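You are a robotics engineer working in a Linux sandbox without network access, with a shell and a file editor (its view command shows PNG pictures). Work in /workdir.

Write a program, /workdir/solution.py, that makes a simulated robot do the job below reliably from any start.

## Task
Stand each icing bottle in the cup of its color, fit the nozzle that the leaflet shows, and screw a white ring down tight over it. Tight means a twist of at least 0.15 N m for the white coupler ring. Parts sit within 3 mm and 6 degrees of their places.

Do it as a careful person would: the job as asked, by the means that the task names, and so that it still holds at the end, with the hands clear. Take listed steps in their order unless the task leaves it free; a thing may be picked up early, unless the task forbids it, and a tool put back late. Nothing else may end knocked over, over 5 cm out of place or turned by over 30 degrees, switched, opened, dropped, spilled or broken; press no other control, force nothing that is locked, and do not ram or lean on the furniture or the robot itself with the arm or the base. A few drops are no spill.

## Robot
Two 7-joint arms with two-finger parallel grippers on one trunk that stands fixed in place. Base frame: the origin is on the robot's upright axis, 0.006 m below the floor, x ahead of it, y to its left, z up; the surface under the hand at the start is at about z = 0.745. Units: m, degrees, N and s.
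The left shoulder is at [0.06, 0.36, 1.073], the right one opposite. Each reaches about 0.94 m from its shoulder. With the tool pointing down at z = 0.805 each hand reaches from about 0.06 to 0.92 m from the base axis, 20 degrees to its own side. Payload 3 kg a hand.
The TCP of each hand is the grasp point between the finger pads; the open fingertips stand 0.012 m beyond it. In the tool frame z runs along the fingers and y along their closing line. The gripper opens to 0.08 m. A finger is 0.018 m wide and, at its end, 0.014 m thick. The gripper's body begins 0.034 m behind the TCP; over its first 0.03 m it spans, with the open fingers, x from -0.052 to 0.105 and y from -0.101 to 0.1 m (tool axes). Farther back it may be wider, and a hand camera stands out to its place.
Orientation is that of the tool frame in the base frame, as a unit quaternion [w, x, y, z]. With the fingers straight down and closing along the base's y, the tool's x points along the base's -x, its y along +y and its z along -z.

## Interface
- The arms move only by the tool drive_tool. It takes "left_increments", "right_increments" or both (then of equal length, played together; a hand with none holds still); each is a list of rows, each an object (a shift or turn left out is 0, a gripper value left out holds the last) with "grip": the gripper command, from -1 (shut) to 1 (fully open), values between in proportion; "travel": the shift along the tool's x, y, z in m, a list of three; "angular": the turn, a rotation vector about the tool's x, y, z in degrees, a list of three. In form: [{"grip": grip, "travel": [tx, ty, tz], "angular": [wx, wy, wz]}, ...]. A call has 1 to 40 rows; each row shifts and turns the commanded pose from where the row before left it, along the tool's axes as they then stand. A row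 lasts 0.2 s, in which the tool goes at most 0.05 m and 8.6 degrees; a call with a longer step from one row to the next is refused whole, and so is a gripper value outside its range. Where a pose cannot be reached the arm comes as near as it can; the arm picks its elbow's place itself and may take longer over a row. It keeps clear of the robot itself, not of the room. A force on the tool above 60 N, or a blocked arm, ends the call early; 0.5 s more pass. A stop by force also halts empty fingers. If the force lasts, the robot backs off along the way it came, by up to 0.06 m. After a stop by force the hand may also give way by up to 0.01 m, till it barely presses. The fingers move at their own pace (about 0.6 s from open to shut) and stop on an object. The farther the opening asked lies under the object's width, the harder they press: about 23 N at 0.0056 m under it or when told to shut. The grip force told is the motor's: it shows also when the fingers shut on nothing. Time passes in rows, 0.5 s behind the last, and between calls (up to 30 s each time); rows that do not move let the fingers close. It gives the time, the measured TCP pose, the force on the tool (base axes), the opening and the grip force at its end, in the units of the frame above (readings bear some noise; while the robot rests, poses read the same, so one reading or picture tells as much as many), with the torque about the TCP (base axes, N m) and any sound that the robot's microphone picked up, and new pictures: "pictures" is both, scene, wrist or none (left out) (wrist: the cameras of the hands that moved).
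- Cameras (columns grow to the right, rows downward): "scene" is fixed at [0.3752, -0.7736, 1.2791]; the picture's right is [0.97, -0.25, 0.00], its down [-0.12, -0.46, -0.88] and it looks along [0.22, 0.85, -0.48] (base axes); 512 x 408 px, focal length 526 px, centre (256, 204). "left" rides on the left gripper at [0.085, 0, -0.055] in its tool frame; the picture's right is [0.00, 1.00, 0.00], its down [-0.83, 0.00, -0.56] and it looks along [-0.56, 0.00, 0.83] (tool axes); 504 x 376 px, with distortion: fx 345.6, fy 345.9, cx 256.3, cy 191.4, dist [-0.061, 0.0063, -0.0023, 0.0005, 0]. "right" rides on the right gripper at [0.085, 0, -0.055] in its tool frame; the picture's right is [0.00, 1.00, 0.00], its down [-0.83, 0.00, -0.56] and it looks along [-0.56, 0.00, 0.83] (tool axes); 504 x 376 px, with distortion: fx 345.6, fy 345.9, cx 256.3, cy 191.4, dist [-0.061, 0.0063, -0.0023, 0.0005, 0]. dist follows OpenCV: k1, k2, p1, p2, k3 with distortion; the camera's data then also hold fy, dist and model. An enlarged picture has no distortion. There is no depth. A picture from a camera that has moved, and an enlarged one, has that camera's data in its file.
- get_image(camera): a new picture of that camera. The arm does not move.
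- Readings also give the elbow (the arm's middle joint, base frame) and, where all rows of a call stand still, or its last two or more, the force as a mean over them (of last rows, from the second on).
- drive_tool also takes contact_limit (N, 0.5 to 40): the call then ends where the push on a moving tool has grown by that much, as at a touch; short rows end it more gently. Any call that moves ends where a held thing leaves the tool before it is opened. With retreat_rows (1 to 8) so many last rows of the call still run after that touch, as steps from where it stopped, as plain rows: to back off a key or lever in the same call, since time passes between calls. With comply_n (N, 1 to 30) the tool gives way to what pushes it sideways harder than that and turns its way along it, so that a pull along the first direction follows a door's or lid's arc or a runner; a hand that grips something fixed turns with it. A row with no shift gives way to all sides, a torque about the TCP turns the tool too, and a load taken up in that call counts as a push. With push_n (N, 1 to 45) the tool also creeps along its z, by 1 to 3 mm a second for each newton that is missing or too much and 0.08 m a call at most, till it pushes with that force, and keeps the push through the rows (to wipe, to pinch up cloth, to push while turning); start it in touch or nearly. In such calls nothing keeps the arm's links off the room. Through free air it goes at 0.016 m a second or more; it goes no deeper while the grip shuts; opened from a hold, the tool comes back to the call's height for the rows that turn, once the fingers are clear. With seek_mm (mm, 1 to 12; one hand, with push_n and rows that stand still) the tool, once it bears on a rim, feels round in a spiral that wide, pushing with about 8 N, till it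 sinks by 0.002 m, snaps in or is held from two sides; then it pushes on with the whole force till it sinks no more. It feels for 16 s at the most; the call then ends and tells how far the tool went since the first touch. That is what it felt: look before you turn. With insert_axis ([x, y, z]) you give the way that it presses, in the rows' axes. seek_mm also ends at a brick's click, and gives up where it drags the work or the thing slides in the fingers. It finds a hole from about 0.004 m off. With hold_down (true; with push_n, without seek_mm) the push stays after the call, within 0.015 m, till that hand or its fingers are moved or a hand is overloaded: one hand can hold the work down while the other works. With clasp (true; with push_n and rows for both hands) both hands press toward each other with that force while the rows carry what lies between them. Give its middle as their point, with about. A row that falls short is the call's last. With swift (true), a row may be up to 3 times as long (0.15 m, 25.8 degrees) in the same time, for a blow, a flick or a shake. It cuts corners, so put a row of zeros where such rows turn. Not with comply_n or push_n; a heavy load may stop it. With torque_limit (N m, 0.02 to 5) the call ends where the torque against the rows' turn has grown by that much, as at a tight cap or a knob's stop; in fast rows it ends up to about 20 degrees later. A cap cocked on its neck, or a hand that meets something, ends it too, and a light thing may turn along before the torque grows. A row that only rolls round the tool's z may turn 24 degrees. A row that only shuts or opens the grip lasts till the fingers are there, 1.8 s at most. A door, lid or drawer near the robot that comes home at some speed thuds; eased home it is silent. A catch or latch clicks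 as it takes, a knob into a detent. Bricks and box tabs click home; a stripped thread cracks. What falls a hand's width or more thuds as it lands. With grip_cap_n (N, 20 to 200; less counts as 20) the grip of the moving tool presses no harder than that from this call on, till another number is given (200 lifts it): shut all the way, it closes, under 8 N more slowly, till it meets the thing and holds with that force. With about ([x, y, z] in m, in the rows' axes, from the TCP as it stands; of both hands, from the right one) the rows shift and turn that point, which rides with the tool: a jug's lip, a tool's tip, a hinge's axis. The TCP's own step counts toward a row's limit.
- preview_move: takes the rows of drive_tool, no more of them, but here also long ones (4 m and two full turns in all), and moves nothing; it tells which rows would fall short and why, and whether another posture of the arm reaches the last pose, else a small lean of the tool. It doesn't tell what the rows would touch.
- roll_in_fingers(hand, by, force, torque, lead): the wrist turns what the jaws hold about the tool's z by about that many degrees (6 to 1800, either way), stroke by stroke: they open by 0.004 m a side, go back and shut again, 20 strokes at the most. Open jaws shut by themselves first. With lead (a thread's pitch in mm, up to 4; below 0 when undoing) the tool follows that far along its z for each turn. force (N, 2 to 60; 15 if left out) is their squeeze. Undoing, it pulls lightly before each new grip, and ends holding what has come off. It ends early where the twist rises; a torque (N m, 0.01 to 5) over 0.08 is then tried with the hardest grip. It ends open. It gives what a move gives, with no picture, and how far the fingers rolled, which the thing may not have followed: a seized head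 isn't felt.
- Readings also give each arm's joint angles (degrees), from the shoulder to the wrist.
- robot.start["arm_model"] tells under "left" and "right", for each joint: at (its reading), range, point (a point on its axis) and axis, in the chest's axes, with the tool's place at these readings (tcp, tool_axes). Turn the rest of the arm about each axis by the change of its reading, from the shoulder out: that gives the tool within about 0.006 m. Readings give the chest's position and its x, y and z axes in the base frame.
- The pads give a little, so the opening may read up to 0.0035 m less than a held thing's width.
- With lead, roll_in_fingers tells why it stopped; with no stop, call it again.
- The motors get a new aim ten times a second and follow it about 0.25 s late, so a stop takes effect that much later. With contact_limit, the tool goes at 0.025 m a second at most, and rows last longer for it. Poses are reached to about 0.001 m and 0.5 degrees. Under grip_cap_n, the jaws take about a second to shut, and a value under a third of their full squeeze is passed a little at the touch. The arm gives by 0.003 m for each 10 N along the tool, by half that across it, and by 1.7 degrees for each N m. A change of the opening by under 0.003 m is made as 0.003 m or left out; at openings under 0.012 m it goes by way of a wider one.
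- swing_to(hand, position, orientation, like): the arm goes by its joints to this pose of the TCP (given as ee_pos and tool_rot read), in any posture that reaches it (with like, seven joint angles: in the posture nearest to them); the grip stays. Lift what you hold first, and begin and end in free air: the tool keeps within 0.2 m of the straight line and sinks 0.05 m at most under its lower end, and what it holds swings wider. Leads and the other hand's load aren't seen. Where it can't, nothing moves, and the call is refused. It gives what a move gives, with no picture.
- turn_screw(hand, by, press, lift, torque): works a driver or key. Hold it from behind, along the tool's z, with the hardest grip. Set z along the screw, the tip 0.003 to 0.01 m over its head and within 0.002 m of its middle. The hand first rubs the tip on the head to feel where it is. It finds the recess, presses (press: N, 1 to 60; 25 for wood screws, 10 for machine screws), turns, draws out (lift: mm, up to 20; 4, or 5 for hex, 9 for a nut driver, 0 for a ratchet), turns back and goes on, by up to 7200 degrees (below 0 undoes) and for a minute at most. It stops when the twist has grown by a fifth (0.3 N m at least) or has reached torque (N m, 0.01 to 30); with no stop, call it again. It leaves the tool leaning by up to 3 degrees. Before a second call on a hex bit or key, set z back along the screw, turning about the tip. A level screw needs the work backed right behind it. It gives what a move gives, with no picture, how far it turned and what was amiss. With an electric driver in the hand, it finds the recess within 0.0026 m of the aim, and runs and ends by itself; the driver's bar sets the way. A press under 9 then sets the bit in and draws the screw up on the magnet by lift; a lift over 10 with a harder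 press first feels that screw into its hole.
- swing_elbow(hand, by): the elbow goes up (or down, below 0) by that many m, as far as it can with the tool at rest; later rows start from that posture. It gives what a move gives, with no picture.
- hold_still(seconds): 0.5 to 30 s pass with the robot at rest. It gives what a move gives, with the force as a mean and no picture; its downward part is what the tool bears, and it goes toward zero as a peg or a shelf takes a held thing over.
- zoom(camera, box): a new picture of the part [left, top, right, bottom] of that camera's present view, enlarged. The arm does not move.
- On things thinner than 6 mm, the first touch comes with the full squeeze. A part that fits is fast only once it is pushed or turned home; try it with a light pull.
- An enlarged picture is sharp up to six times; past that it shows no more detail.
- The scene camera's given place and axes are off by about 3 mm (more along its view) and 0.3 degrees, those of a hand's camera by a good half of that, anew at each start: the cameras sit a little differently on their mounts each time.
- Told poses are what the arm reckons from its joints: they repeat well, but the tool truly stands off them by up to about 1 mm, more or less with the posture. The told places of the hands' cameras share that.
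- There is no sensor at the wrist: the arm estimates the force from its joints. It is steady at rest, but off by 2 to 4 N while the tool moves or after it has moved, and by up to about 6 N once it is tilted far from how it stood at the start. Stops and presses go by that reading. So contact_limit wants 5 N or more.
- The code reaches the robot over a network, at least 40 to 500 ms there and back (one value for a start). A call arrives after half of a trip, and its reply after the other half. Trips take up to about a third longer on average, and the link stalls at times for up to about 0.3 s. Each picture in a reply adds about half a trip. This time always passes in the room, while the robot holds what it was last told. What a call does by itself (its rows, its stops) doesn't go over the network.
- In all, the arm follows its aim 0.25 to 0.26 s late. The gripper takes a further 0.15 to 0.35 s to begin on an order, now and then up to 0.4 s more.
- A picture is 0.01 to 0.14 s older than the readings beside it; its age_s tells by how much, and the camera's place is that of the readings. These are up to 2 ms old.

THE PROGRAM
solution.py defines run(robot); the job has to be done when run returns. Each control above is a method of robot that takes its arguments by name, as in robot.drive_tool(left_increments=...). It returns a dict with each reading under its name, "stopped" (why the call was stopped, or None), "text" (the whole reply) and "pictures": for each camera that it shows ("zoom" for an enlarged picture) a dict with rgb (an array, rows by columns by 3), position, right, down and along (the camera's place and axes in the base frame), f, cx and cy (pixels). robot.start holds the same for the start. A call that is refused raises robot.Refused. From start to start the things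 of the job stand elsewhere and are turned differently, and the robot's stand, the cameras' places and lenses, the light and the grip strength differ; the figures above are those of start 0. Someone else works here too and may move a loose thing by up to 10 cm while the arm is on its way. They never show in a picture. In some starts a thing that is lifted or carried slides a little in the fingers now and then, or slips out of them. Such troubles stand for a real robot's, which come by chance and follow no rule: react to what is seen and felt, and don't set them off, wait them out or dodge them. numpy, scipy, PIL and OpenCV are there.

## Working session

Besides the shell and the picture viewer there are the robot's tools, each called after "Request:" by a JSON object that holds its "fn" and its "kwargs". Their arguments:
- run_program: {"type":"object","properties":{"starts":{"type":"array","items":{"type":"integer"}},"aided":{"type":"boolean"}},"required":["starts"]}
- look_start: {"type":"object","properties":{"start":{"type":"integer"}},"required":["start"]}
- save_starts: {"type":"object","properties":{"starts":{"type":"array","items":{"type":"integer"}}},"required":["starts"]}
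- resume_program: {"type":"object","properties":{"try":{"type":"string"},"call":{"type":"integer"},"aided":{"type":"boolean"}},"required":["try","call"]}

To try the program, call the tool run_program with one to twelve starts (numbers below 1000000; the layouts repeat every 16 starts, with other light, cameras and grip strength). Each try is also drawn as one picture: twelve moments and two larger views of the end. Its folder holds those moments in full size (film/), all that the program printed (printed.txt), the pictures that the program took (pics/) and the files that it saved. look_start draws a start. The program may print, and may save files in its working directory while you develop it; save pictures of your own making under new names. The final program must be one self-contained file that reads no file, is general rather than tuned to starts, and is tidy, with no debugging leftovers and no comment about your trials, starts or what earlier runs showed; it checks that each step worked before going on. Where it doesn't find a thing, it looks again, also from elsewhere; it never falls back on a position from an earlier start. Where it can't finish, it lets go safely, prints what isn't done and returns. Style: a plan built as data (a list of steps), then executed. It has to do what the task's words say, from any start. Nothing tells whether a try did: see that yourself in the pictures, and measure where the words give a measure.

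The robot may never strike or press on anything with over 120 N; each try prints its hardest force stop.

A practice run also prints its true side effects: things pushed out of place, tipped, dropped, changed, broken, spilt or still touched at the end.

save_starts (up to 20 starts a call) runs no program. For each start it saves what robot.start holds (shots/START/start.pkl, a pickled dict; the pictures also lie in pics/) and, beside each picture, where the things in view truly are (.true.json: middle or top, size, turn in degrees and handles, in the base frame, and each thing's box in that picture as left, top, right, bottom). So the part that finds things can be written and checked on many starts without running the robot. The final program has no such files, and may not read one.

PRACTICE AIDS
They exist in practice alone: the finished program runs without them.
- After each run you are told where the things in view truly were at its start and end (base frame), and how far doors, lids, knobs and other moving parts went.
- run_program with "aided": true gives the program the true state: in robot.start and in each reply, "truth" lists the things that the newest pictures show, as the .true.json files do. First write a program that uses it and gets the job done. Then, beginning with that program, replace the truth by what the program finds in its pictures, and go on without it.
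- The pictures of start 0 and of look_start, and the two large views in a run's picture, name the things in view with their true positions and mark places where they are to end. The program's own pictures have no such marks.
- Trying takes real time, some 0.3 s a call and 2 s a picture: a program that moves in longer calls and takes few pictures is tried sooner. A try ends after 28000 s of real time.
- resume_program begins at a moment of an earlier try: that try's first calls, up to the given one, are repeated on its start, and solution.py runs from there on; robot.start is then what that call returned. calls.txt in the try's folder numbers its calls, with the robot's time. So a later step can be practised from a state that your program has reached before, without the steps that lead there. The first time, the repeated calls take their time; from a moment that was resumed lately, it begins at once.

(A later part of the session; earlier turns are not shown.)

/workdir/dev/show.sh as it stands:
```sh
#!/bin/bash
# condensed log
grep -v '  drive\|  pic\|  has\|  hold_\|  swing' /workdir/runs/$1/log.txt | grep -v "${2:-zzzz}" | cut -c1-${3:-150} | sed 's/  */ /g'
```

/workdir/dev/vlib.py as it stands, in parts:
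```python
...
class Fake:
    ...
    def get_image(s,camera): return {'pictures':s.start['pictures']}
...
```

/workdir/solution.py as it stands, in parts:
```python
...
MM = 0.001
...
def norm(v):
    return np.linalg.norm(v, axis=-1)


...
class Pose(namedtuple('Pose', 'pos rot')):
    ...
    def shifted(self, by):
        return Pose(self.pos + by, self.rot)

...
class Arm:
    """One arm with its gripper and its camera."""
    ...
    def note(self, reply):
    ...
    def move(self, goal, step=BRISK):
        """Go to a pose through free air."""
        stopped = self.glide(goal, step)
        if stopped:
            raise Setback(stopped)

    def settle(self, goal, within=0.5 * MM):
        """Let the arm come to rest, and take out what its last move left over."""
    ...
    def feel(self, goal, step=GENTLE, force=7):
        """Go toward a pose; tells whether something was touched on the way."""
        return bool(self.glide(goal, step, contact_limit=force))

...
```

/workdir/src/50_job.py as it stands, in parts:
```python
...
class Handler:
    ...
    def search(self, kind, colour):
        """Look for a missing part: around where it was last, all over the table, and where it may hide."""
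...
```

View /tmp/a.png

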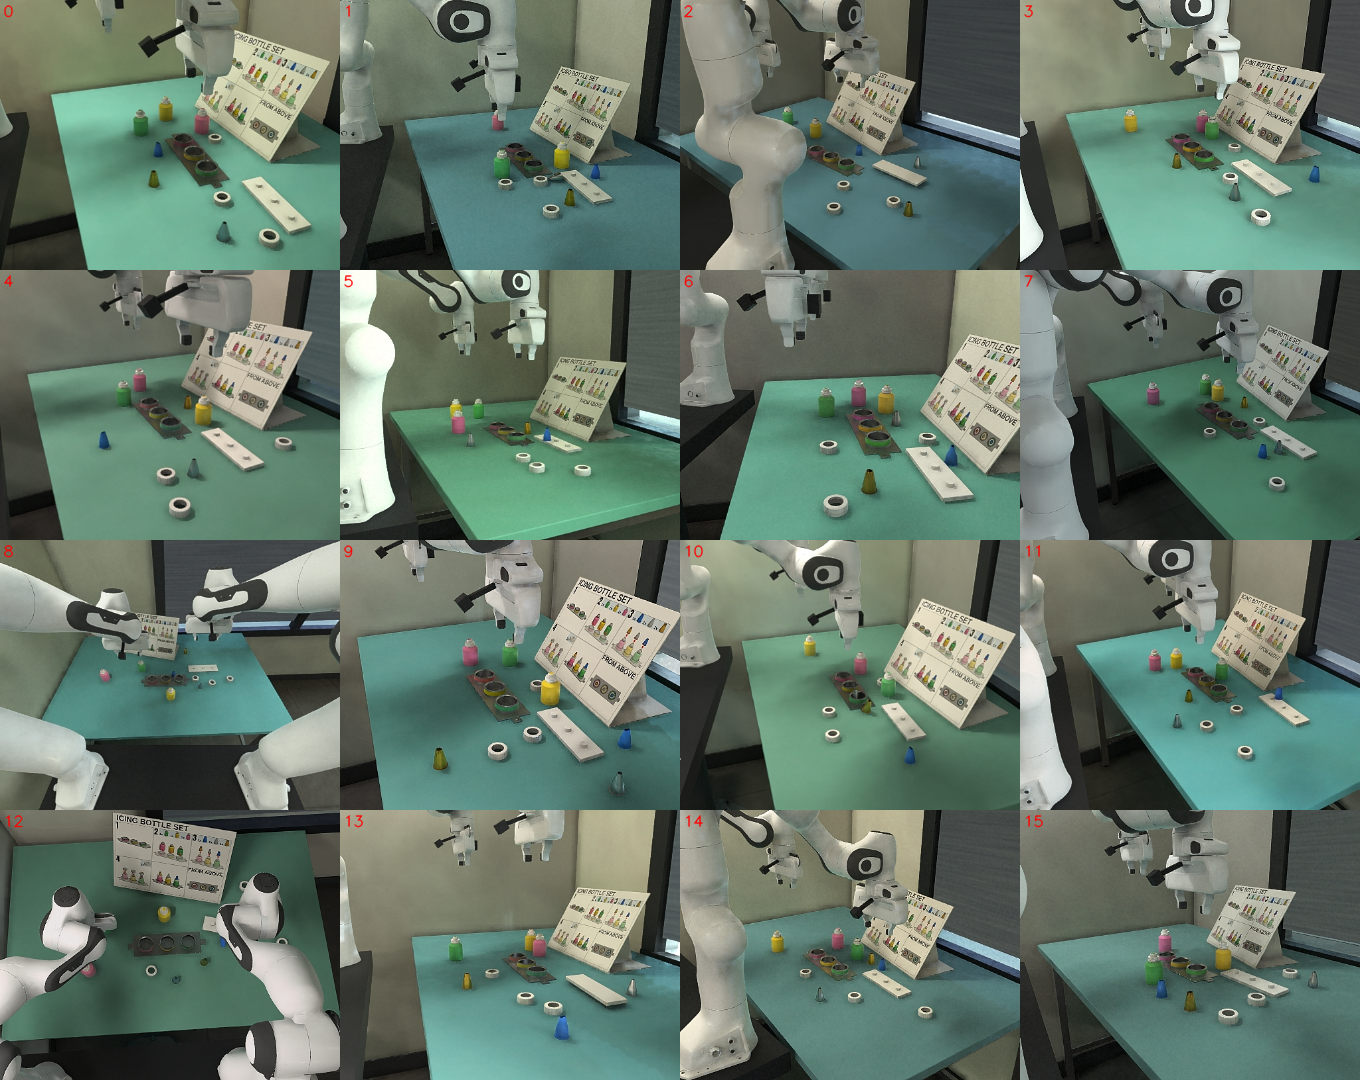

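```bash
cd /workdir; grep -h ' drive l \| swing l ' runs/022*/log.txt runs/021*/log.txt | python3 -c "
import sys,re,collections
rows=collections.Counter()
for l in sys.stdin:
    m=re.search(r'\[([-\d.]+), ([-\d.]+), ([-\d.]+)\] F.* j \[(.*?)\] ey ([\d.]+)',l)
    if m and float(m[5])>0.39: rows[(round(float(m[1]),2),round(float(m[2]),2),round(float(m[3]),2),float(m[5]),tuple(int(x)//5*5 for x in m[4].split(',')[:5]))]+=1
for r,c in sorted(rows.items()): print(r,c)
"; grep -h ' swing ' runs/022*/log.txt | wc -l;  grep -h -B1 ' swing ' runs/022*/log.txt | cut -c1-170 | sed 's/  */ /g'| head -12; grep -l swing_to dev/* 2>/dev/null
```

```text
(0.36, 0.34, 1.15, 0.4, (5, -50, -5, 145, -5)) 1
(0.36, 0.34, 1.15, 0.4, (10, -50, -5, 145, -5)) 3
(0.36, 0.34, 1.15, 0.41, (10, -50, -10, 145, -5)) 6
(0.36, 0.34, 1.15, 0.42, (10, -50, -10, 145, -10)) 1
(0.36, 0.34, 1.15, 0.42, (15, -50, -10, 145, -10)) 4
(0.36, 0.34, 1.15, 0.43, (15, -50, -15, 145, -10)) 1
(0.36, 0.34, 1.15, 0.43, (15, -50, -10, 145, -10)) 7
(0.36, 0.34, 1.15, 0.44, (15, -50, -15, 145, -10)) 1
(0.36, 0.34, 1.15, 0.45, (20, -50, -15, 145, -10)) 3
(0.36, 0.34, 1.15, 0.46, (20, -50, -15, 145, -15)) 1
(0.36, 0.34, 1.15, 0.46, (25, -50, -15, 145, -15)) 1
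(0.36, 0.34, 1.15, 0.47, (25, -50, -20, 145, -15)) 1
(0.36, 0.34, 1.15, 0.49, (30, -55, -25, 145, -20)) 1
(0.36, 0.34, 1.15, 0.5, (30, -55, -25, 145, -20)) 1
(0.36, 0.34, 1.15, 0.5, (35, -55, -25, 145, -20)) 1
(0.36, 0.34, 1.15, 0.53, (40, -55, -30, 145, -25)) 1
(0.37, 0.32, 1.14, 0.5, (35, -50, -25, 145, -20)) 1
(0.37, 0.34, 1.15, 0.43, (15, -50, -10, 145, -10)) 1
(0.37, 0.34, 1.15, 0.5, (35, -50, -25, 145, -20)) 1
(0.38, 0.29, 1.13, 0.49, (35, -50, -20, 145, -15)) 1
(0.46, 0.32, 1.06, 0.4, (45, -15, -40, 125, -10)) 1
72
 35 53.0 8 PICK left cost 0.02 pitch 0 lean 0 twist 90 open 73 at [730.5 174.8 796. ] tilt 0
 36 55.0 8 swing l 0 [0.7451, 0.1827, 0.8809] F [-0.8, -0.4, 1.4] Tz -0.02 w 0.0802 j [-1, 42, 19, 87, -16, 53, -126] ey 0.34 
--
 169 236.2 13 drive l 1 [0.36, 0.3396, 1.1524] F [0.0, -0.2, 0.4] Tz -0.03 w 0.073 j [35, -52, -22, 147, -17, 83, 22] ey 0.50 !! stops so far: 1
 170 237.6 13 swing l 0 [0.3602, 0.3391, 1.1535] F [-0.1, 0.5, 0.5] Tz 0.05 w 0.073 j [18, -48, -10, 147, -8, 80, 12] ey 0.43 !! stops so far: 1
--
 175 250.8 13 drive r 22 [0.3606, -0.3424, 1.1517] F [-1.2, -0.4, -1.4] Tz -0.08 w 0.0802 j [-22, -51, 18, 147, 14, 82, -12] ey -0.26 !! stops so far: 1
 176 252.1 13 swing r 0 [0.3608, -0.3422, 1.1515] F [-0.8, -1.7, -1.3] Tz 0.02 w 0.0802 j [-12, -49, 11, 147, 9, 80, -6] ey -0.30 !! stops so far: 1
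--
 210 297.2 14 pic 51
 211 298.9 14 swing l 0 [0.5371, -0.0668, 0.8603] F [-1.0, 0.4, 0.2] Tz 0.09 w 0.073 j [25, 32, 17, 106, -13, 42, -129] ey 0.23 !! stops so far: 1
--
dev/c1.py
dev/e10.py
```

```bash
cd /workdir; dev/show.sh 022_start107 'seen' 120 | cut -d' ' -f2,5- | head -150
```

```text
2 == survey
28 table 0.7424 scale 0.991 [array([-0.8, 0.4, 3.7]), array([ 1.2, -1.4, -0.6])]
28 == read_leaflet
30 leaflet {'pink': 'gold', 'yellow': 'silver', 'green': 'blue'}
30 == fit bottle pink
35 PICK left cost 0.06 pitch 0 lean 0 twist 87 open 76 at [518.7 207.9 797.8] tilt 0
44 inhand0 pink bottle m0.83 d [0.3 0.2] size 0.977 true off [ 0.1 0.4 -0.2] tilt 0
44 PUT left cost 0.06 pitch 0 lean 0 twist 111 open 76 at [657.9 87.7 800.8] tilt 0
48 inhand1 pink bottle m0.82 d [-0.1 1.5] size 1.000 true off [ 0.3 -0.4 1.5] tilt 0
57 lower 20.6 aim [-0.3 0.4] end [ 0.3 0.1 20.6]
57 PUT left cost 3.01 pitch 0 lean 0 twist 106 open 76 at [544.2 88. 796.9] tilt 0
68 lower 2.3 aim [0. 1.] end [ 0.9 -0.6 2.3]
75 == fit bottle pink
79 PICK left cost 0.01 pitch 0 lean 0 twist 106 open 76 at [544.1 88. 798.1] tilt 0
90 inhand0 pink bottle m0.80 d [ 0. -0.4] size 0.981 true off [-0.2 -0.2 0.4] tilt 0
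90 PUT left cost 0.01 pitch 0 lean 0 twist 111 open 76 at [658. 87.7 800.2] tilt 0
93 inhand1 pink bottle m0.79 d [-0. 3.1] size 0.992 true off [ 0.3 -0.4 3.8] tilt 0
93 SLID
93 PUT left cost 3.01 pitch 0 lean 0 twist 106 open 76 at [544.4 88. 796.2] tilt 0
101 lower 4.3 aim [-0.4 1.1] end [ 0.6 -0.2 4.3]
108 == fit bottle pink
112 PICK left cost 0.01 pitch 0 lean 0 twist 106 open 76 at [543.6 88.5 797.7] tilt 0
121 inhand0 pink bottle m0.85 d [0.1 0.3] size 0.978 true off [ 0.7 -0.1 -0.1] tilt 0
121 PUT left cost 0.01 pitch 0 lean 0 twist 111 open 76 at [658.7 87.7 800.7] tilt 0
124 inhand1 pink bottle m0.79 d [-0.1 -0.8] size 1.002 true off [ 0.9 -0.1 -0.2] tilt 0
128 lower 17.6 aim [-0.7 -0. ] end [-1. 0.1 17.6]
128 PUT left cost 3.01 pitch 0 lean 0 twist 106 open 76 at [545.1 88. 796.8] tilt 0
137 lower 0.8 aim [0.5 0.9] end [ 0.3 -0.9 0.8]
144 == fit bottle pink
148 PICK left cost 0.01 pitch 0 lean 0 twist 106 open 76 at [543.6 87.9 798. ] tilt 0
157 inhand0 pink bottle m0.83 d [0.2 0.1] size 0.983 true off [ 0.5 -0.1 0.2] tilt 0
157 PUT left cost 0.01 pitch 0 lean 0 twist 111 open 76 at [658. 87.7 801.1] tilt 0
160 inhand1 pink bottle m0.81 d [-0.2 -0.3] size 1.000 true off [0.2 0.3 0.4] tilt 0
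166 lower 18.7 aim [-0.2 0.7] end [-0.4 -0.4 18.7]
166 PUT left cost 3.01 pitch 0 lean 0 twist 106 open 76 at [544.4 88. 797.1] tilt 0
178 lower 1.0 aim [-0.7 0.3] end [ 0.6 -0.8 1. ]
185 == fit bottle pink
189 PICK left cost 0.01 pitch 0 lean 0 twist 106 open 76 at [544.2 88. 798.1] tilt 0
198 inhand0 pink bottle m0.79 d [ 0.1 -0.6] size 0.978 true off [ 0.5 -0.2 0.1] tilt 0
198 PUT left cost 0.01 pitch 0 lean 0 twist 110 open 76 at [657.3 87.7 801.4] tilt 0
201 inhand1 pink bottle m0.77 d [-0.1 -0.2] size 0.998 true off [-0.5 -0.2 -0.1] tilt 0
205 lower 17.6 aim [-1.1 0.1] end [-0.3 -0.3 17.6]
205 PUT left cost 3.01 pitch 0 lean 0 twist 106 open 76 at [543.7 88. 797.4] tilt 0
217 lower 1.2 aim [-0.1 0.6] end [0.6 0.4 1.2]
224 == fit bottle pink
228 PICK left cost 0.01 pitch 0 lean 0 twist 106 open 76 at [544.6 88.7 798. ] tilt 0
239 inhand0 pink bottle m0.83 d [ 0.1 -0.3] size 0.983 true off [ 0.4 -0.4 0.5] tilt 0
239 PUT left cost 0.01 pitch 0 lean 0 twist 110 open 76 at [657.6 87.7 800.4] tilt 0
242 inhand1 pink bottle m0.80 d [-0.1 -0. ] size 0.999 true off [0.7 0.2 0.7] tilt 0
246 lower 18.8 aim [ 0.1 -0.2] end [ 0.1 0.1 18.8]
246 PUT left cost 3.01 pitch 0 lean 0 twist 106 open 76 at [543.9 88. 796.5] tilt 0
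258 lower 1.2 aim [0.6 0.8] end [0.2 0.1 1.2]
265 == fit bottle pink
269 PICK left cost 0.01 pitch 0 lean 0 twist 106 open 76 at [544.4 88.2 798.1] tilt 0
278 inhand0 pink bottle m0.82 d [0.2 0.2] size 0.983 true off [ 0.8 -0.5 0.2] tilt 0
278 PUT left cost 0.01 pitch 0 lean 0 twist 110 open 76 at [657.5 87.7 801.5] tilt 0
281 inhand1 pink bottle m0.78 d [-0.1 -0.2] size 0.997 true off [ 0.8 0.3 -0.2] tilt 0
290 lower 18.7 aim [0.1 0.8] end [-0.4 -0.4 18.7]
290 PUT left cost 3.01 pitch 0 lean 0 twist 106 open 76 at [543.9 88. 797.5] tilt 0
302 lower 1.2 aim [ 0.1 -0.3] end [ 0.2 -0.9 1.2]
309 == fit bottle pink
313 PICK left cost 0.01 pitch 0 lean 0 twist 106 open 76 at [543.6 87.9 798.1] tilt 0
322 inhand0 pink bottle m0.84 d [0.2 0.2] size 0.977 true off [ 0.2 -0.3 0.2] tilt 0
322 PUT left cost 0.01 pitch 0 lean 0 twist 111 open 76 at [658. 87.7 801.5] tilt 0
325 inhand1 pink bottle m0.77 d [-0. -0.7] size 1.002 true off [-0.2 0.4 0.2] tilt 0
331 lower 18.8 aim [-0.7 1.5] end [-0.2 -0.5 18.8]
331 PUT left cost 3.01 pitch 0 lean 0 twist 106 open 76 at [544.4 88. 797.6] tilt 0
340 lower 0.9 aim [-1.4 1. ] end [-0.2 -0.5 0.9]
347 == fit bottle pink
351 PICK left cost 0.01 pitch 0 lean 0 twist 106 open 76 at [543.9 87.4 798. ] tilt 0
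360 inhand0 pink bottle m0.80 d [-0. -0.5] size 0.978 true off [ 0.5 -0.1 0.1] tilt 0
360 PUT left cost 0.01 pitch 0 lean 0 twist 111 open 76 at [657.7 87.7 801.4] tilt 0
363 inhand1 pink bottle m0.78 d [-0. -0.] size 0.999 true off [0.8 0.5 0.5] tilt 0
369 lower 18.0 aim [-0.8 0.5] end [-0.8 -0.6 18. ]
369 PUT left cost 3.01 pitch 0 lean 0 twist 106 open 76 at [544.1 88. 797.4] tilt 0
378 lower 1.0 aim [-0.5 -0.1] end [-0.5 0.1 1. ]
385 == fit bottle pink
389 PICK left cost 0.01 pitch 0 lean 0 twist 106 open 76 at [543.6 88.3 797.9] tilt 0
398 inhand0 pink bottle m0.83 d [ 0.1 -0.5] size 0.979 true off [ 0.5 -0. 0.4] tilt 0
398 PUT left cost 0.01 pitch 0 lean 0 twist 111 open 76 at [658.3 87.7 801.2] tilt 0
401 inhand1 pink bottle m0.81 d [-0.1 0. ] size 0.998 true off [0.3 0.4 0.5] tilt 0
409 lower 18.6 aim [-0.2 0.6] end [-0.4 0.4 18.6]
409 PUT left cost 3.01 pitch 0 lean 0 twist 106 open 76 at [544.6 88. 797.2] tilt 0
416 lower 1.1 aim [-0.7 -0.2] end [-0.2 -0.2 1.1]
423 == fit bottle pink
427 PICK left cost 0.01 pitch 0 lean 0 twist 106 open 76 at [543.8 87.8 797.9] tilt 0
438 inhand0 pink bottle m0.85 d [0.1 0.2] size 0.975 true off [-0.2 -0.5 0.1] tilt 0
438 PUT left cost 0.01 pitch 0 lean 0 twist 110 open 76 at [657.4 87.7 800.7] tilt 0
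440 SETBACK stopped in row 3 (left hand): the held thing left the tool; the commanded pose is now the me
440 == recover
441 SETBACK the pink bottle slipped out of the fingers
441 == fit bottle pink
441 == search bottle pink
448 NEW pink bottle [579.3 87.2 787. ] t0 m0.75 err[0.3 0.2 1. ]/0
452 == fit bottle pink
456 PICK left cost 0.09 pitch 0 lean 0 twist -103 open 76 at [578.7 86.5 797.6] tilt 0
467 inhand0 pink bottle m0.81 d [ 0.2 -1. ] size 0.979 true off [ 0.5 0.1 -0.3] tilt 0
467 PUT left cost 0.08 pitch 0 lean 0 twist -70 open 76 at [655.9 87.6 801.3] tilt 0
470 inhand1 pink bottle m0.80 d [ 0. -0.] size 1.001 true off [ 0.1 0.3 -0.7] tilt 0
476 lower 0.6 aim [0.1 0.3] end [0.4 0.3 0.6]
483 == fit bottle yellow
487 PICK left cost 0.05 pitch 0 lean 0 twist -62 open 76 at [608.6 194.4 797.9] tilt 0
496 inhand0 yellow bottle m0.82 d [ 0.1 -0.7] size 0.977 true off [-0.3 -0.1 0.3] tilt 0
496 PUT left cost 0.04 pitch 0 lean 0 twist -45 open 76 at [669.1 3.8 801.1] tilt 0
500 inhand1 yellow bottle m0.80 d [ 0. -0.1] size 0.999 true off [-0.3 0.2 -0.4] tilt 0
504 lower 1.0 aim [-0.6 1. ] end [0.4 0.7 1. ]
511 == fit bottle green
516 PICK left cost 0.78 pitch 0 lean 0 twist -100 open 76 at [746.5 37.8 797.4] tilt 0
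520 SETBACK the green bottle is no longer where it was
520 == recover
521 == fit bottle green
526 LOST green bottle [746.5 37.8 785.7] t0 m0.45 err[-36.5 -62.2 -0.3]/0
526 NEW green bottle [782.9 99.4 786.2] t0 m0.77 err[-0.1 -0.6 0.2]/0
526 == fit bottle green
530 PICK left cost 1.15 pitch 0 lean 0 twist 115 open 76 at [782.9 99.9 798.1] tilt 0
539 inhand0 green bottle m0.72 d [ 0. -0.4] size 0.975 true off [0. 0.3 0.3] tilt 0
539 PUT left cost 0.46 pitch 0 lean 0 twist 55 open 76 at [681.9 -80. 800.4] tilt 0
543 inhand1 green bottle m0.72 d [ 0. -0.] size 0.998 true off [ 0.3 -0. 0.6] tilt 0
552 lower 1.1 aim [-1. 0.6] end [-0.1 -0.5 1.1]
559 == fit nozzle pink
566 PICK left cost 0.01 pitch 0 lean 0 twist 33 open 52 at [560.3 -84.9 758. ] tilt 0
576 inhand0 gold nozzle m0.74 d [0.2 0.5] size 0.982 true off [0.5 0.2 0.2] tilt 0
576 PUT left cost 0.01 pitch 0 lean 0 twist 36 open 52 at [657. 88.3 837.8] tilt 0
579 inhand1 gold nozzle m0.73 d [-0.9 1.8] size 0.940 true off [0.2 0. 0.5] tilt 1
579 SLID
579 PUT left cost 3.06 pitch 0 lean 0 twist 61 open 52 at [544.3 88.3 756.7] tilt 0
590 lower 0.8 aim [-0.2 -0.6] end [-0. 0.4 0.8]
600 == fit nozzle pink
608 PICK right cost 0.04 pitch 0 lean 0 twist 43 open 52 at [543.7 88.4 758.2] tilt 0
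621 inhand0 gold nozzle m0.74 d [-0.1 0.5] size 0.974 true off [-0.3 -0.1 0.2] tilt 0
621 PUT right cost 0.03 pitch 0 lean 0 twist 37 open 52 at [656.8 87.8 837.4] tilt 0
624 inhand1 gold nozzle m0.74 d [0.1 0.1] size 1.007 true off [-0.2 -0.1 -0.1] tilt 0
628 lower 0.3 aim [ 0.2 -1. ] end [0. 0.6 0.3]
634 == fit nozzle yellow
641 PICK right cost 0.12 pitch 0 lean 0 twist 64 open 52 at [ 470.1 -220.6 757. ] tilt 0
651 inhand0 silver nozzle m0.68 d [0.5 1.4] size 0.917 true off [ 0.1 -0.3 -1.1] tilt 0
651 PUT right cost 0.08 pitch 0 lean 0 twist 31 open 52 at [670.4 5.4 837.1] tilt 0
654 inhand1 silver nozzle m0.70 d [-0.9 -2. ] size 1.076 true off [ 1. -0.3 -1. ] tilt 0
654 SLID
654 PUT right cost 3.05 pitch 0 lean 0 twist 50 open 52 at [564.1 -11.9 757.2] tilt 0
665 lower -0.1 aim [-0.1 -0.8] end [ 0.6 0.6 -0.1]
675 == fit nozzle yellow
684 PICK right cost 0.05 pitch 0 lean 0 twist 50 open 52 at [563.6 -11.4 757. ] tilt 0
696 inhand0 silver nozzle m0.71 d [-0.1 -1.9] size 0.987 true off [-0.7 0.6 -1.2] tilt 0
696 PUT right cost 0.05 pitch 0 lean 0 twist 31 open 52 at [670.2 5.3 837.5] tilt 0
699 inhand1 silver nozzle m0.72 d [-0.2 0.6] size 1.002 true off [-0.7 -0.1 -1.7] tilt 0
707 lower 0.2 aim [-0.6 -0.3] end [0.4 0.1 0.2]
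713 == fit nozzle green
717 PICK right cost 5.43 pitch 24 lean 24 twist 3 open 52 at [ 859.2 -199.4 770. ] tilt 0
726 inhand0 blue nozzle m0.69 d [-0.1 -1.7] size 1.024 true off [-0.6 0.6 -0.7] tilt 0
```

```bash
cd /workdir; grep -h -B3 '  lower 1[0-9]\.\|  lower 2[0-9]\.' runs/022_start107/log.txt runs/022_start0/log.txt | grep -v 'pic\|inhand' | sed 's/ j \[.*//' | sed 's/  */ /g' | head -44; grep -h 'pink cup' runs/022_start107/log.txt | head -3;  grep -h 'seen pink bottle' runs/022_start107/log.txt | tail -3; grep -c '  lower 1[0-9]\.\|  lower 2[0-9]\.\|  lower [4-9]\.' runs/02[0-2]*/log.txt; grep -c '  lower ' runs/02[0-2]*/log.txt
```

```text
 55 67.5 9 hold_ l 0 [0.6569, 0.0877, 0.8248] F [-0.5, 0.0, -2.9] Tz -0.07 w 0.0472
 56 68.3 9 drive l 1 [0.6576, 0.0874, 0.8245] F [-1.2, -0.4, -3.1] Tz -0.04 w 0.0472
 57 69.6 9 drive l 11 cl [0.6579, 0.088, 0.8214] F [-1.5, -0.7, -1.3] Tz 0.12 w 0.0472
 57 69.6 9 lower 20.6 aim [-0.3 0.4] end [ 0.3 0.1 20.6]
--
 126 146.2 11 drive l 4 cl [0.6584, 0.0873, 0.8247] F [-0.4, 0.4, 0.1] Tz 0.08 w 0.0472
 127 147.5 11 hold_ l 0 [0.6584, 0.0875, 0.8248] F [-0.2, 0.4, 0.3] Tz 0.09 w 0.0472
 128 149.0 11 drive l 11 cl [0.6575, 0.088, 0.8183] F [-0.2, -0.3, -0.1] Tz 0.12 w 0.0472
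 128 149.0 11 lower 17.6 aim [-0.7 -0. ] end [-1. 0.1 17.6]
--
 164 189.2 12 drive l 1 [0.6576, 0.0877, 0.8249] F [0.6, -0.4, -1.6] Tz 0.01 w 0.0473
 165 190.4 12 hold_ l 0 [0.6577, 0.0877, 0.8249] F [0.5, -0.2, -1.4] Tz -0.01 w 0.0473
 166 191.8 12 drive l 11 cl [0.6575, 0.0876, 0.8198] F [-0.1, -0.8, -0.3] Tz -0.05 w 0.0473
 166 191.8 12 lower 18.7 aim [-0.2 0.7] end [-0.4 -0.4 18.7]
--
 203 232.2 13 drive l 4 cl [0.657, 0.0876, 0.8253] F [-0.4, -1.0, -1.9] Tz 0.04 w 0.0472
 204 233.5 13 hold_ l 0 [0.6569, 0.0877, 0.8253] F [-0.7, -1.1, -1.9] Tz 0.04 w 0.0472
 205 235.0 13 drive l 11 cl [0.6567, 0.0876, 0.819] F [-0.9, -1.1, -0.8] Tz 0.06 w 0.0472
 205 235.0 13 lower 17.6 aim [-1.1 0.1] end [-0.3 -0.3 17.6]
--
 244 278.3 14 drive l 4 cl [0.6574, 0.0882, 0.824] F [-0.8, -0.6, 0.0] Tz -0.04 w 0.0473
 245 279.6 14 hold_ l 0 [0.6573, 0.0882, 0.8242] F [-0.8, -0.4, 0.1] Tz -0.06 w 0.0473
 246 281.0 14 drive l 11 cl [0.6574, 0.0881, 0.8192] F [-1.4, -0.4, -0.1] Tz -0.03 w 0.0473
 246 281.0 14 lower 18.8 aim [ 0.1 -0.2] end [ 0.1 0.1 18.8]
--
 288 326.6 15 hold_ l 0 [0.657, 0.0877, 0.8246] F [-0.7, 0.6, -1.8] Tz -0.02 w 0.0472
 289 327.3 15 drive l 1 [0.6571, 0.0878, 0.8253] F [-1.1, 0.2, -1.5] Tz -0.09 w 0.0472
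 290 328.8 15 drive l 11 cl [0.6568, 0.0877, 0.8202] F [-3.0, -0.1, 0.3] Tz 0.07 w 0.0472
 290 328.8 15 lower 18.7 aim [0.1 0.8] end [-0.4 -0.4 18.7]
--
 329 371.7 17 drive l 1 [0.6581, 0.0878, 0.8254] F [-0.5, 0.1, -1.4] Tz 0.0 w 0.0472
 330 373.0 17 hold_ l 0 [0.6581, 0.0879, 0.8256] F [-0.3, 0.3, -1.5] Tz -0.02 w 0.0472
 331 374.4 17 drive l 11 cl [0.6576, 0.0874, 0.8203] F [-1.7, 0.6, 0.1] Tz -0.07 w 0.0472
 331 374.4 17 lower 18.8 aim [-0.7 1.5] end [-0.2 -0.5 18.8]
--
 367 414.3 18 drive l 1 [0.6572, 0.0877, 0.8256] F [0.7, -0.7, 0.0] Tz 0.0 w 0.0472
 368 415.6 18 hold_ l 0 [0.6572, 0.0878, 0.8252] F [0.4, -0.7, 0.0] Tz -0.01 w 0.0472
 369 417.0 18 drive l 11 cl [0.6567, 0.0874, 0.8194] F [-1.0, -1.5, 0.0] Tz 0.03 w 0.0472
 369 417.0 18 lower 18.0 aim [-0.8 0.5] end [-0.8 -0.6 18. ]
--
 407 460.4 19 drive l 1 [0.658, 0.0879, 0.8251] F [-1.2, 0.6, -0.9] Tz -0.09 w 0.0473
 408 461.7 19 hold_ l 0 [0.658, 0.0877, 0.825] F [-1.2, 0.7, -0.9] Tz -0.1 w 0.0473
 409 463.1 19 drive l 11 cl [0.6578, 0.0884, 0.8198] F [-1.3, 0.0, -0.7] Tz -0.15 w 0.0473
 409 463.1 19 lower 18.6 aim [-0.2 0.6] end [-0.4 0.4 18.6]
  28   25.2     8   has pink cup [657.6  87.7 756.1] t0 m0.50
 452  518.2    21   seen pink cup [655.9  87.6 756.1] t0 m0.54 d [-1.8 -0.1  0. ]
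 456  523.6    22   seen pink cup [655.7  87.6 756.1] t0 m0.55 d [-0.2  0.   0. ]
 965 1201.6    39   seen pink bottle [655.6  87.7 789.4] t0 m0.78 d [ 0.2  0.1 -0.5]
1026 1298.7    40   seen pink bottle [655.4  87.5 789.6] t0 m0.80 d [-0.3 -0.1  0.2]
1039 1326.6    45   seen pink bottle [656.1  88.8 789.6] t0 m0.65 d [0.8 1.3 0.1]
runs/020_start109/log.txt:0
runs/020_start110/log.txt:0
runs/020_start98/log.txt:0
runs/021_start109/log.txt:0
runs/021_start110/log.txt:0
runs/022_start0/log.txt:1
runs/022_start107/log.txt:10
runs/022_start109/log.txt:2
runs/022_start16/log.txt:7
runs/022_start32/log.txt:3
runs/022_start98/log.txt:1
runs/020_start109/log.txt:3
runs/020_start110/log.txt:6
runs/020_start98/log.txt:3
runs/021_start109/log.txt:8
runs/021_start110/log.txt:6
runs/022_start0/log.txt:13
runs/022_start107/log.txt:34
runs/022_start109/log.txt:14
runs/022_start16/log.txt:23
runs/022_start32/log.txt:15
runs/022_start98/log.txt:12
```

```bash
cd /workdir; grep -h 'inhand' runs/022*/log.txt | python3 -c "
import sys,re
last=None
for l in sys.stdin:
    m=re.search(r'inhand(\d) (\w+) (\w+) m([\d.]+) d \[(.*?)\] size ([\d.]+) true off \[(.*?)\] tilt (\S+)',l)
    if not m: continue
    t=[float(x) for x in m[7].split()]; d=[float(x) for x in m[5].split()]
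    if m[1]=='0': last=(t,float(m[4]),m[6],d)
    else:
        dt=[round(a-b,1) for a,b in zip(t,last[0])]
        if abs(d[1])>1 or abs(float(m[6])-1)>0.02 or abs(dt[2])>1.2 or abs(dt[0])>1.5 or int(m[8])>1: print(m[2],m[3],'m',last[1],m[4],'first',last[3],last[2],'d',d,m[6],'true d',dt,'tilt',m[8])
"; grep -h 'inhand1' runs/022*/log.txt | wc -l
```

```text
green bottle m 0.72 0.62 first [-0.1, -2.0] 0.972 d [0.1, 3.7] 1.006 true d [-0.4, -0.1, 2.9] tilt 2
pink bottle m 0.83 0.82 first [0.3, 0.2] 0.977 d [-0.1, 1.5] 1.000 true d [0.2, -0.8, 1.7] tilt 0
pink bottle m 0.8 0.79 first [0.0, -0.4] 0.981 d [-0.0, 3.1] 0.992 true d [0.5, -0.2, 3.4] tilt 0
gold nozzle m 0.74 0.73 first [0.2, 0.5] 0.982 d [-0.9, 1.8] 0.940 true d [-0.3, -0.2, 0.3] tilt 1
silver nozzle m 0.68 0.70 first [0.5, 1.4] 0.917 d [-0.9, -2.0] 1.076 true d [0.9, 0.0, 0.1] tilt 0
blue nozzle m 0.76 0.76 first [-0.0, 0.8] 1.001 d [-0.0, -1.4] 1.009 true d [0.5, 0.2, -0.6] tilt 0
pink bottle m 0.88 0.85 first [-0.0, -1.0] 0.988 d [0.0, 5.1] 0.990 true d [-0.1, 0.3, 5.1] tilt 0
gold nozzle m 0.74 0.70 first [0.1, 1.4] 0.963 d [0.2, 2.1] 0.943 true d [0.4, 0.5, 0.3] tilt 0
82
```

```bash
cd /workdir; for s in 109 16 32 98; do echo $s; dev/show.sh 022_start$s seen | grep -B1 ' lower 1[0-9]\.\| lower 2[0-9]\.\| lower [4-9]\.' | grep -v '^--' | cut -d' ' -f2,5- | cut -c1-110 | paste - - | sed 's/m0.*true/true/'; done
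```

```text
109
387 inhand1 white ring true off [ 1.4 -0.4 1.2] tilt 1	393 lower 9.6 aim [1.7 0.6] end [-0.1 0.4 9.6]
425 inhand1 white ring true off [-0.8 -0.1 1.6] tilt 0	429 lower 9.2 aim [0.4 0.3] end [0.4 0.6 9.2]
16
57 inhand1 pink bottle true off [0.1 0.4 0.6] tilt 0	63 lower 17.4 aim [-0.2 1. ] end [-0.2 0.6 17.4]
96 inhand1 pink bottle true off [0.1 0.2 1.3] tilt 0	102 lower 16.8 aim [-0.4 -0. ] end [ 0.1 0.3 16.8]
137 inhand1 pink bottle true off [ 0.3 -0.3 0.9] tilt 0	146 lower 17.0 aim [0.2 0.4] end [-0.1 0.2 17. ]
184 inhand1 pink bottle true off [-0.2 -0.1 0.3] tilt 1	192 lower 17.8 aim [-0.2 0.4] end [ 0.1 -0.2 17.8]
225 inhand1 pink bottle true off [ 0.4 -0.2 0.9] tilt 0	234 lower 16.6 aim [-0.8 -0.4] end [-0.7 0.3 16.6]
302 inhand1 yellow bottle true off [ 0.5 -0.3 0.5] tilt 0	310 lower 16.5 aim [-0.4 1.4] end [-0.3 0.5 16.5]
377 inhand1 green bottle true off [-0.2 0. 0.7] tilt 0	383 lower 17.3 aim [-0.1 0.1] end [-0.5 0.6 17.3]
32
51 inhand1 pink bottle true off [-0.8 -0.3 0.2] tilt 0	59 lower 16.2 aim [-0.7 0.2] end [ 0. -0.2 16.2]
92 PUT left cost 3.01 pitch 0 lean 0 twist 93 open 73 at [736.2 216.1 796.5] tilt 0	104 lower 5.4 aim [0.2 1. ] end [ 0. -0.5 5.4]
160 inhand1 yellow bottle true off [0.4 0.1 0.1] tilt 0	166 lower 16.5 aim [ 0.7 -0.3] end [ 0.1 0.2 16.5]
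98
77 inhand1 yellow bottle true off [0.1 0.2 0.2] tilt 1	83 lower 16.2 aim [-0.8 0.4] end [ 0.3 0.1 16.2]
```

```bash
cd /workdir; awk '$1>=387 && $1<=393' runs/022_start109/log.txt | cut -c1-120;  awk '$1>=229 && $1<=237' runs/022_start0/log.txt | cut -c1-120
cat > dev/e20.py <<'E'

def run(robot):
    np.set_printoptions(precision=1,suppress=True)
    r=robot.hold_still(seconds=0.5)
    side='left' if r['left_grip_force']>5 else 'right'
    arm=Arm.__new__(Arm); arm.robot=robot; arm.side=side; arm.sign=1 if side=='left' else -1; arm.note(r); arm.shoulder=np.array([0.06,0.36*arm.sign,1.073])
    near=arm.tool
    def tr():
        T=robot.get_image(camera=side)['truth']; T=[t for t in T if t['name'].split()[-1] in('bottle','ring','nozzle','caddy') and norm((np.array(t['centre'])-near.pos)[:2])<0.02 or 'caddy' in t['name']]
        return [(t['name'][-6:],((np.array(t['centre'])-(near.pos if 'caddy' in t['name'] else arm.tool.pos))*1e3).round(1).tolist(),t.get('tilt')) for t in T]
    print(tr())
    for off in ((0,0),(1.5,0),(0,2.5),(-4,0),(0,-4)):
        p=near.shifted(np.array([*off,0])*MM); arm.move(p); arm.settle(p)
        t=arm.feel(p.shifted(-32*MM*Z)); print(off,'touch',t,(arm.tool.pos-near.pos)*1e3,arm.force)
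        c=r['clock']
        r=robot.drive_tool(**{side+'_increments':[{'travel':[0,0,0]}]*3},push_n=8,seek_mm=4); arm.note(r)
        print('   seek',(arm.tool.pos-near.pos)*1e3,arm.force,r['stopped'],' | '.join(x for x in r['text'].split('\n') if x and not x.startswith(('left','right','chest')))[:300]); print('   ',tr())
        arm.move(arm.tool.shifted((near.pos-arm.tool.pos)*Z),5*MM)
E
cat src/*.py dev/e20.py > solution.py
```

```text
 387  623.1    33     pic 79
 387  623.1    33   inhand1 white ring m0.68 d [-0.1 -0.2] size 0.997 true off [ 1.4 -0.4  1.2] tilt 1
 388  624.5    33     drive r 1  [0.6517, 0.1259, 0.9034] F [-0.2, -2.2, -0.2] Tz 0.15 w 0.0403 j [35, 50, 6, 66, -5, 62
 389  627.1    33     drive r 9 cl [0.6498, 0.1245, 0.8582] F [0.3, -3.7, 1.9] Tz 0.15 w 0.0403 j [35, 54, 6, 67, -6, 59
 390  628.6    33     hold_ r 0  [0.6498, 0.1245, 0.8581] F [0.4, -3.6, 2.0] Tz 0.15 w 0.0403 j [35, 54, 6, 67, -6, 59, 
 391  629.8    33     drive r 1  [0.6501, 0.1252, 0.8581] F [0.6, -3.3, 1.1] Tz 0.16 w 0.0403 j [35, 54, 6, 66, -6, 59, 
 392  631.3    33     hold_ r 0  [0.6503, 0.125, 0.8583] F [0.8, -3.2, 1.3] Tz 0.13 w 0.0403 j [35, 54, 6, 66, -6, 59, -
 393  633.7    33     drive r 11 cl [0.6504, 0.1253, 0.8442] F [-0.2, -1.5, 1.7] Tz 0.14 w 0.0403 j [35, 55, 6, 66, -6, 
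 393  633.7    33   lower 9.6 aim [1.7 0.6] end [-0.1  0.4  9.6]
 393  633.7    34   PUT right cost 3.31 pitch 0 lean 0 twist 57 open 67 at [539.8  71.9 757.9] tilt 0
 229  324.6    15     drive l 1  [0.6494, 0.1092, 0.868] F [0.6, -0.6, -1.8] Tz 0.09 w 0.0239 j [36, 31, -14, 106, 11, 4
 230  326.1    15     drive l 4 cl [0.6482, 0.1073, 0.8501] F [-0.5, 0.8, 0.5] Tz 0.27 w 0.0239 j [36, 33, -14, 106, 11,
 231  327.6    15     hold_ l 0  [0.6482, 0.1074, 0.8502] F [-0.4, 0.9, 0.4] Tz 0.27 w 0.0239 j [36, 33, -14, 106, 11, 4
 232  328.5    15     drive l 1  [0.6486, 0.109, 0.8502] F [0.5, 0.4, 0.1] Tz 0.22 w 0.0239 j [36, 33, -13, 106, 12, 41,
 233  330.0    15     hold_ l 0  [0.6485, 0.1087, 0.8502] F [0.4, 0.4, -0.2] Tz 0.19 w 0.0239 j [36, 33, -13, 106, 12, 4
 234  330.9    15     drive l 1  [0.6484, 0.1076, 0.8503] F [1.0, 1.0, -0.3] Tz 0.14 w 0.0239 j [36, 33, -14, 106, 11, 4
 235  332.3    15     hold_ l 0  [0.6483, 0.1075, 0.8503] F [1.0, 0.8, -0.1] Tz 0.13 w 0.0239 j [36, 33, -14, 106, 11, 4
 236  333.3    15     drive l 1  [0.6482, 0.1075, 0.8491] F [0.7, 0.8, 0.6] Tz 0.18 w 0.0239 j [36, 33, -14, 106, 11, 41
 237  335.5    15     drive l 7 cl [0.649, 0.1084, 0.8363] F [-0.2, 0.2, -0.1] Tz 0.17 w 0.0243 j [35, 35, -13, 106, 12,
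 237  335.5    15   lower -0.2 aim [0.8 0.2] end [ 0.6  0.4 -0.2]
```

Request:
{"fn": "resume_program", "kwargs": {"try": "022_start107", "call": 165, "aided": true}}

```text
start 107: the program ran to its end; ended at 251 s after 46 calls; force stops 0; side effects: ib bottle0 is still touched; picture: runs/023_start107/film.png
truly, at the start (base frame, m): pink icing bottle middle [0.519, 0.208, 0.786], turned 108.0 degrees; gold star nozzle middle [0.56, -0.085, 0.764], turned -17.0 degrees; yellow icing bottle middle [0.609, 0.195, 0.786], turned 128.0 degrees; silver round nozzle middle [0.47, -0.221, 0.764], turned 79.0 degrees; green icing bottle middle [0.747, 0.039, 0.786], turned 125.0 degrees; blue ribbon nozzle middle [0.861, -0.197, 0.774], turned -37.0 degrees; white coupler ring middle [0.553, -0.265, 0.751], turned -94.0 degrees; white coupler ring middle [0.685, -0.214, 0.751], turned -134.0 degrees; white coupler ring middle [0.604, -0.425, 0.751], turned -120.0 degrees; leaflet middle [0.925, 0.092, 0.876], turned -85.0 degrees; nozzle peg board middle [0.84, -0.257, 0.752], turned -84.0 degrees
truly, at the end (base frame, m): pink icing bottle middle [0.656, 0.087, 0.812], turned 81.0 degrees; gold star nozzle middle [0.56, -0.085, 0.764], turned -17.0 degrees; yellow icing bottle middle [0.609, 0.195, 0.786], turned 128.0 degrees; silver round nozzle middle [0.47, -0.221, 0.764], turned 79.0 degrees; green icing bottle middle [0.747, 0.039, 0.786], turned 125.0 degrees; blue ribbon nozzle middle [0.861, -0.197, 0.774], turned -37.0 degrees; white coupler ring middle [0.553, -0.265, 0.751], turned -94.0 degrees; white coupler ring middle [0.685, -0.214, 0.751], turned -134.0 degrees; white coupler ring middle [0.604, -0.425, 0.751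], turned -120.0 degrees; leaflet middle [0.925, 0.092, 0.876], turned -85.0 degrees; nozzle peg board middle [0.84, -0.257, 0.752], turned -84.0 degrees
[('bottle', [0.1, 0.5, -11.8], 0)]
(0, 0) touch True [-0.5  0.1 -4.8] [ 0.   0.  -1.3]
   seek [ -1.4   0.2 -22.7] [ 0.5 -0.8  0.7] stopped in row 3 (left hand): it sank and bears again, or is held from two sides; the commanded pose is now the measured one clock: 198.7 | the left tool went since the first touch: [-0.0008, 0.0001, -0.0177] | stopped in row 3 (left hand): it sank and bears again, or is held from two sides; the commanded pose is now the measured one
    [('bottle', [0.5, 0.3, -12.1], 0)]
(1.5, 0) touch True [ 1.8  0.1 -2.6] [-0.6 -1.   0.5]
   seek [ -1.8   0.7 -22.8] [-0.1  0.   1.7] stopped in row 3 (left hand): it sank and bears again, or is held from two sides; the commanded pose is now the measured one clock: 213.4 | the left tool went since the first touch: [-0.0031, 0.0006, -0.0202] | stopped in row 3 (left hand): it sank and bears again, or is held from two sides; the commanded pose is now the measured one
    [('bottle', [0.9, -0.2, -12.0], 0)]
(0, 2.5) touch True [-0.4  2.3 -4.6] [-0.7 -1.1 -0.5]
   seek [ -2.    2.  -22.8] [-0.4 -0.4  1.8] stopped in row 3 (left hand): it sank and bears again, or is held from two sides; the commanded pose is now the measured one clock: 224.0 | the left tool went since the first touch: [-0.0014, 0.0, -0.0181] | stopped in row 3 (left hand): it sank and bears again, or is held from two sides; the commanded pose is now the measured one
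    [('bottle', [0.1, 0.5, -12.0], 0)]
(-4, 0) touch True [-3.2  0.2 -5.2] [ 2.8 -0.5 -1.1]
   seek [ -2.4  -0.6 -22.6] [ 0.9 -0.4 -0.7] stopped in row 3 (left hand): it sank and bears again, or is held from two sides; the commanded pose is now the measured one clock: 234.7 | the left tool went since the first touch: [0.0008, -0.0005, -0.0171] | stopped in row 3 (left hand): it sank and bears again, or is held from two sides; the commanded pose is now the measured one
    [('bottle', [0.5, 0.1, -12.2], 1)]
(0, -4) touch True [-0.1 -3.4 -2.5] [-1.1  0.1 -0.7]
   seek [ -2.   -0.7 -22.9] [-0.4 -0.4 -0.4] stopped in row 3 (left hand): it sank and bears again, or is held from two sides; the commanded pose is now the measured one clock: 248.9 | the left tool went since the first touch: [-0.0018, 0.0025, -0.0204] | stopped in row 3 (left hand): it sank and bears again, or is held from two sides; the commanded pose is now the measured one
    [('bottle', [0.1, 0.2, -11.9], 0)]
```

```bash
cd /workdir; sed -i "s/arm.force,r\['stopped'\],' | '.join.*\[:300\]);/arm.force,str(r['stopped'])[28:80]);/" dev/e20.py; grep -n seek dev/e20.py; cat src/*.py dev/e20.py > solution.py
```

```text
16:        r=robot.drive_tool(**{side+'_increments':[{'travel':[0,0,0]}]*3},push_n=8,seek_mm=4); arm.note(r)
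17:        print('   seek',(arm.tool.pos-near.pos)*1e3,arm.force,str(r['stopped'])[28:80]); print('   ',tr())
```

Request:
{"fn": "resume_program", "kwargs": {"try": "022_start109", "call": 392, "aided": true}}

```text
start 109: the program ran to its end; ended at 772 s after 48 calls; force stops 0; side effects: ib ring1 is still touched; picture: runs/024_start109/film.png
truly, at the start (base frame, m): pink icing bottle middle [0.758, 0.171, 0.783], turned -14.0 degrees; gold star nozzle middle [0.42, -0.051, 0.761], turned -139.0 degrees; yellow icing bottle middle [0.767, 0.263, 0.783], turned 10.0 degrees; silver round nozzle middle [0.804, -0.26, 0.761], turned 26.0 degrees; green icing bottle middle [0.452, 0.237, 0.783], turned 96.0 degrees; blue ribbon nozzle middle [0.526, -0.371, 0.761], turned -165.0 degrees; white coupler ring middle [0.565, -0.269, 0.749], turned -124.0 degrees; white coupler ring middle [0.531, -0.195, 0.749], turned -83.0 degrees; white coupler ring middle [0.516, 0.015, 0.749], turned 2.0 degrees; nozzle peg board middle [0.72, -0.211, 0.75], turned -93.0 degrees
truly, at the end (base frame, m): pink icing bottle middle [0.649, 0.125, 0.788], turned 94.0 degrees; gold star nozzle middle [0.651, 0.122, 0.841], turned 7.0 degrees; yellow icing bottle middle [0.644, 0.043, 0.787], turned 11.0 degrees; silver round nozzle middle [0.644, 0.042, 0.841], turned 22.0 degrees; green icing bottle middle [0.64, -0.04, 0.787], turned 96.0 degrees; blue ribbon nozzle middle [0.64, -0.04, 0.841], turned -135.0 degrees; white coupler ring middle [0.565, -0.269, 0.749], turned -124.0 degrees; white coupler ring middle [0.654, 0.119, 0.843], turned -106.0 degrees; white coupler ring middle [0.65, 0.124, 0.818], turned -83.0 degrees; leaflet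 middle [0.946, 0.094, 0.864], turned -90.0 degrees; nozzle peg board middle [0.72, -0.211, 0.75], turned -93.0 degrees
[('bottle', [-1.4, 1.0, -71.2], 0), ('nozzle', [-2.4, 2.0, -17.2], 0), ('r ring', [0.6, -1.0, -11.2], 1), ('r ring', [-1.4, 1.0, -40.2], 0)]
(0, 0) touch True [ -0.1   0.1 -14. ] [-1.1 -2.3  0.3]
   seek [  3.   -2.  -12.3] [-1.5  2.5  8.9] 
    [('bottle', [-2.4, 1.0, -56.9], 6), ('nozzle', [0.6, -3.0, -3.9], 6), ('r ring', [-0.4, 0.0, -9.9], 5), ('r ring', [-0.4, -2.0, -26.9], 6)]
(1.5, 0) touch True [  2.    0.2 -13.6] [-1.4 -1.1  0.4]
   seek [  2.3  -2.6 -14. ] [-3.9  1.6  7.8] 
    [('bottle', [-2.7, 3.6, -56.2], 3), ('nozzle', [0.3, 1.6, -2.2], 3), ('r ring', [0.3, -0.4, -10.2], 3), ('r ring', [-0.7, 2.6, -25.2], 3)]
(0, 2.5) touch True [  1.2   2.8 -14.7] [-0.1 -2.6  0.9]
   seek [ -2.5  -0.3 -14.5] [0.8 1.5 7.5] 
    [('bottle', [0.1, 0.3, -56.7], 1), ('nozzle', [0.1, 0.3, -2.7], 1), ('r ring', [0.1, -0.7, -9.7], 1), ('r ring', [0.1, 0.3, -25.7], 1)]
(-4, 0) touch True [ -3.5   0.3 -14.8] [-1.2 -1.9  1.2]
   seek [ -3.1  -1.1 -14.9] [-1.5  1.2  7.6] 
    [('bottle', [1.7, 2.1, -56.3], 0), ('nozzle', [1.7, 1.1, -2.3], 0), ('r ring', [-0.3, -0.9, -10.3], 0), ('r ring', [1.7, 2.1, -25.3], 0)]
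(0, -4) touch True [ -0.7  -2.8 -14.4] [-1.2 -2.2  0.9]
   seek [  3.7  -3.5 -13.3] [-3.2  0.1  6.4] 
    [('bottle', [-3.1, 3.5, -55.9], 5), ('nozzle', [0.9, 0.5, -2.9], 5), ('r ring', [-0.1, -0.5, -9.9], 5), ('r ring', [-0.1, 2.5, -25.9], 5)]
```

Request:
{"fn": "resume_program", "kwargs": {"try": "022_start0", "call": 235, "aided": true}}

```text
start 0: the program ran to its end; ended at 436 s after 41 calls; force stops 0; side effects: ib nozzle0 is still touched; picture: runs/025_start0/film.png
truly, at the start (base frame, m): pink icing bottle middle [0.73, 0.175, 0.786], turned -68.0 degrees; gold star nozzle middle [0.519, -0.066, 0.765], turned 117.0 degrees; yellow icing bottle middle [0.641, 0.297, 0.786], turned -24.0 degrees; silver round nozzle middle [0.619, -0.281, 0.765], turned -99.0 degrees; green icing bottle middle [0.538, 0.212, 0.786], turned -22.0 degrees; blue ribbon nozzle middle [0.562, 0.07, 0.765], turned 121.0 degrees; white coupler ring middle [0.749, 0.105, 0.753], turned 13.0 degrees; white coupler ring middle [0.66, -0.172, 0.753], turned -121.0 degrees; white coupler ring middle [0.705, -0.313, 0.753], turned -53.0 degrees; nozzle peg board middle [0.772, -0.211, 0.754], turned -84.0 degrees
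truly, at the end (base frame, m): pink icing bottle middle [0.648, 0.108, 0.79], turned -69.0 degrees; gold star nozzle middle [0.65, 0.106, 0.856], turned 129.0 degrees; yellow icing bottle middle [0.657, 0.028, 0.79], turned -39.0 degrees; silver round nozzle middle [0.619, -0.281, 0.765], turned -99.0 degrees; green icing bottle middle [0.664, -0.052, 0.79], turned -39.0 degrees; blue ribbon nozzle middle [0.562, 0.07, 0.765], turned 121.0 degrees; white coupler ring middle [0.749, 0.105, 0.753], turned 13.0 degrees; white coupler ring middle [0.66, -0.172, 0.753], turned -121.0 degrees; white coupler ring middle [0.705, -0.313, 0.753], turned -53.0 degrees; leaflet middle [0.906, 0.178, 0.88], turned -79.0 degrees; nozzle peg board middle [0.772, -0.211, 0.754], turned -84.0 degrees
[('bottle', [0.8, 0.6, -60.1], 0), ('nozzle', [-0.2, 0.6, 5.9], 0)]
(0, 0) touch True [  0.1   0.2 -13.5] [ 0.4 -1.5 -0.1]
   seek [  3.5  -2.4 -12.4] [-3.1  2.9  6.1] 
    [('bottle', [-2.7, 2.0, -46.7], 3), ('nozzle', [0.3, 0.0, 6.3], 2)]
(1.5, 0) touch True [ 1.3 -0.1 -6.6] [-2.  -0.3  1. ]
   seek [  0.7   0.2 -13.4] [-7.4  1.  15.1] : it sank and bears again, or is held from two sides
    [('bottle', [-0.9, 0.4, -46.7], 1), ('nozzle', [0.1, 0.4, 6.3], 1)]
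(0, 2.5) touch True [ -0.4   1.9 -13.8] [-0.6 -0.8  1.9]
   seek [  2.6   0.2 -13. ] [-5.3  0.2  8.6] 
    [('bottle', [-1.8, 0.4, -46.1], 2), ('nozzle', [0.2, 0.4, 6.9], 1)]
(-4, 0) touch True [ -3.   -0.3 -13.4] [-0.4  0.6  1.9]
   seek [ -1.2   3.1 -13.8] [-2.5 -3.5  9.5] 
    [('bottle', [1.0, -1.5, -45.3], 1), ('nozzle', [0.0, 0.5, 6.7], 1)]
(0, -4) touch True [-0.6 -4.4 -5.4] [-1.6  1.5  2.5]
   seek [  0.8  -0.6 -13.6] [-1.3 -0.2  0.5] : it sank and bears again, or is held from two sides
    [('bottle', [0.0, 1.2, -45.5], 1), ('nozzle', [0.0, 0.2, 6.5], 1)]
```

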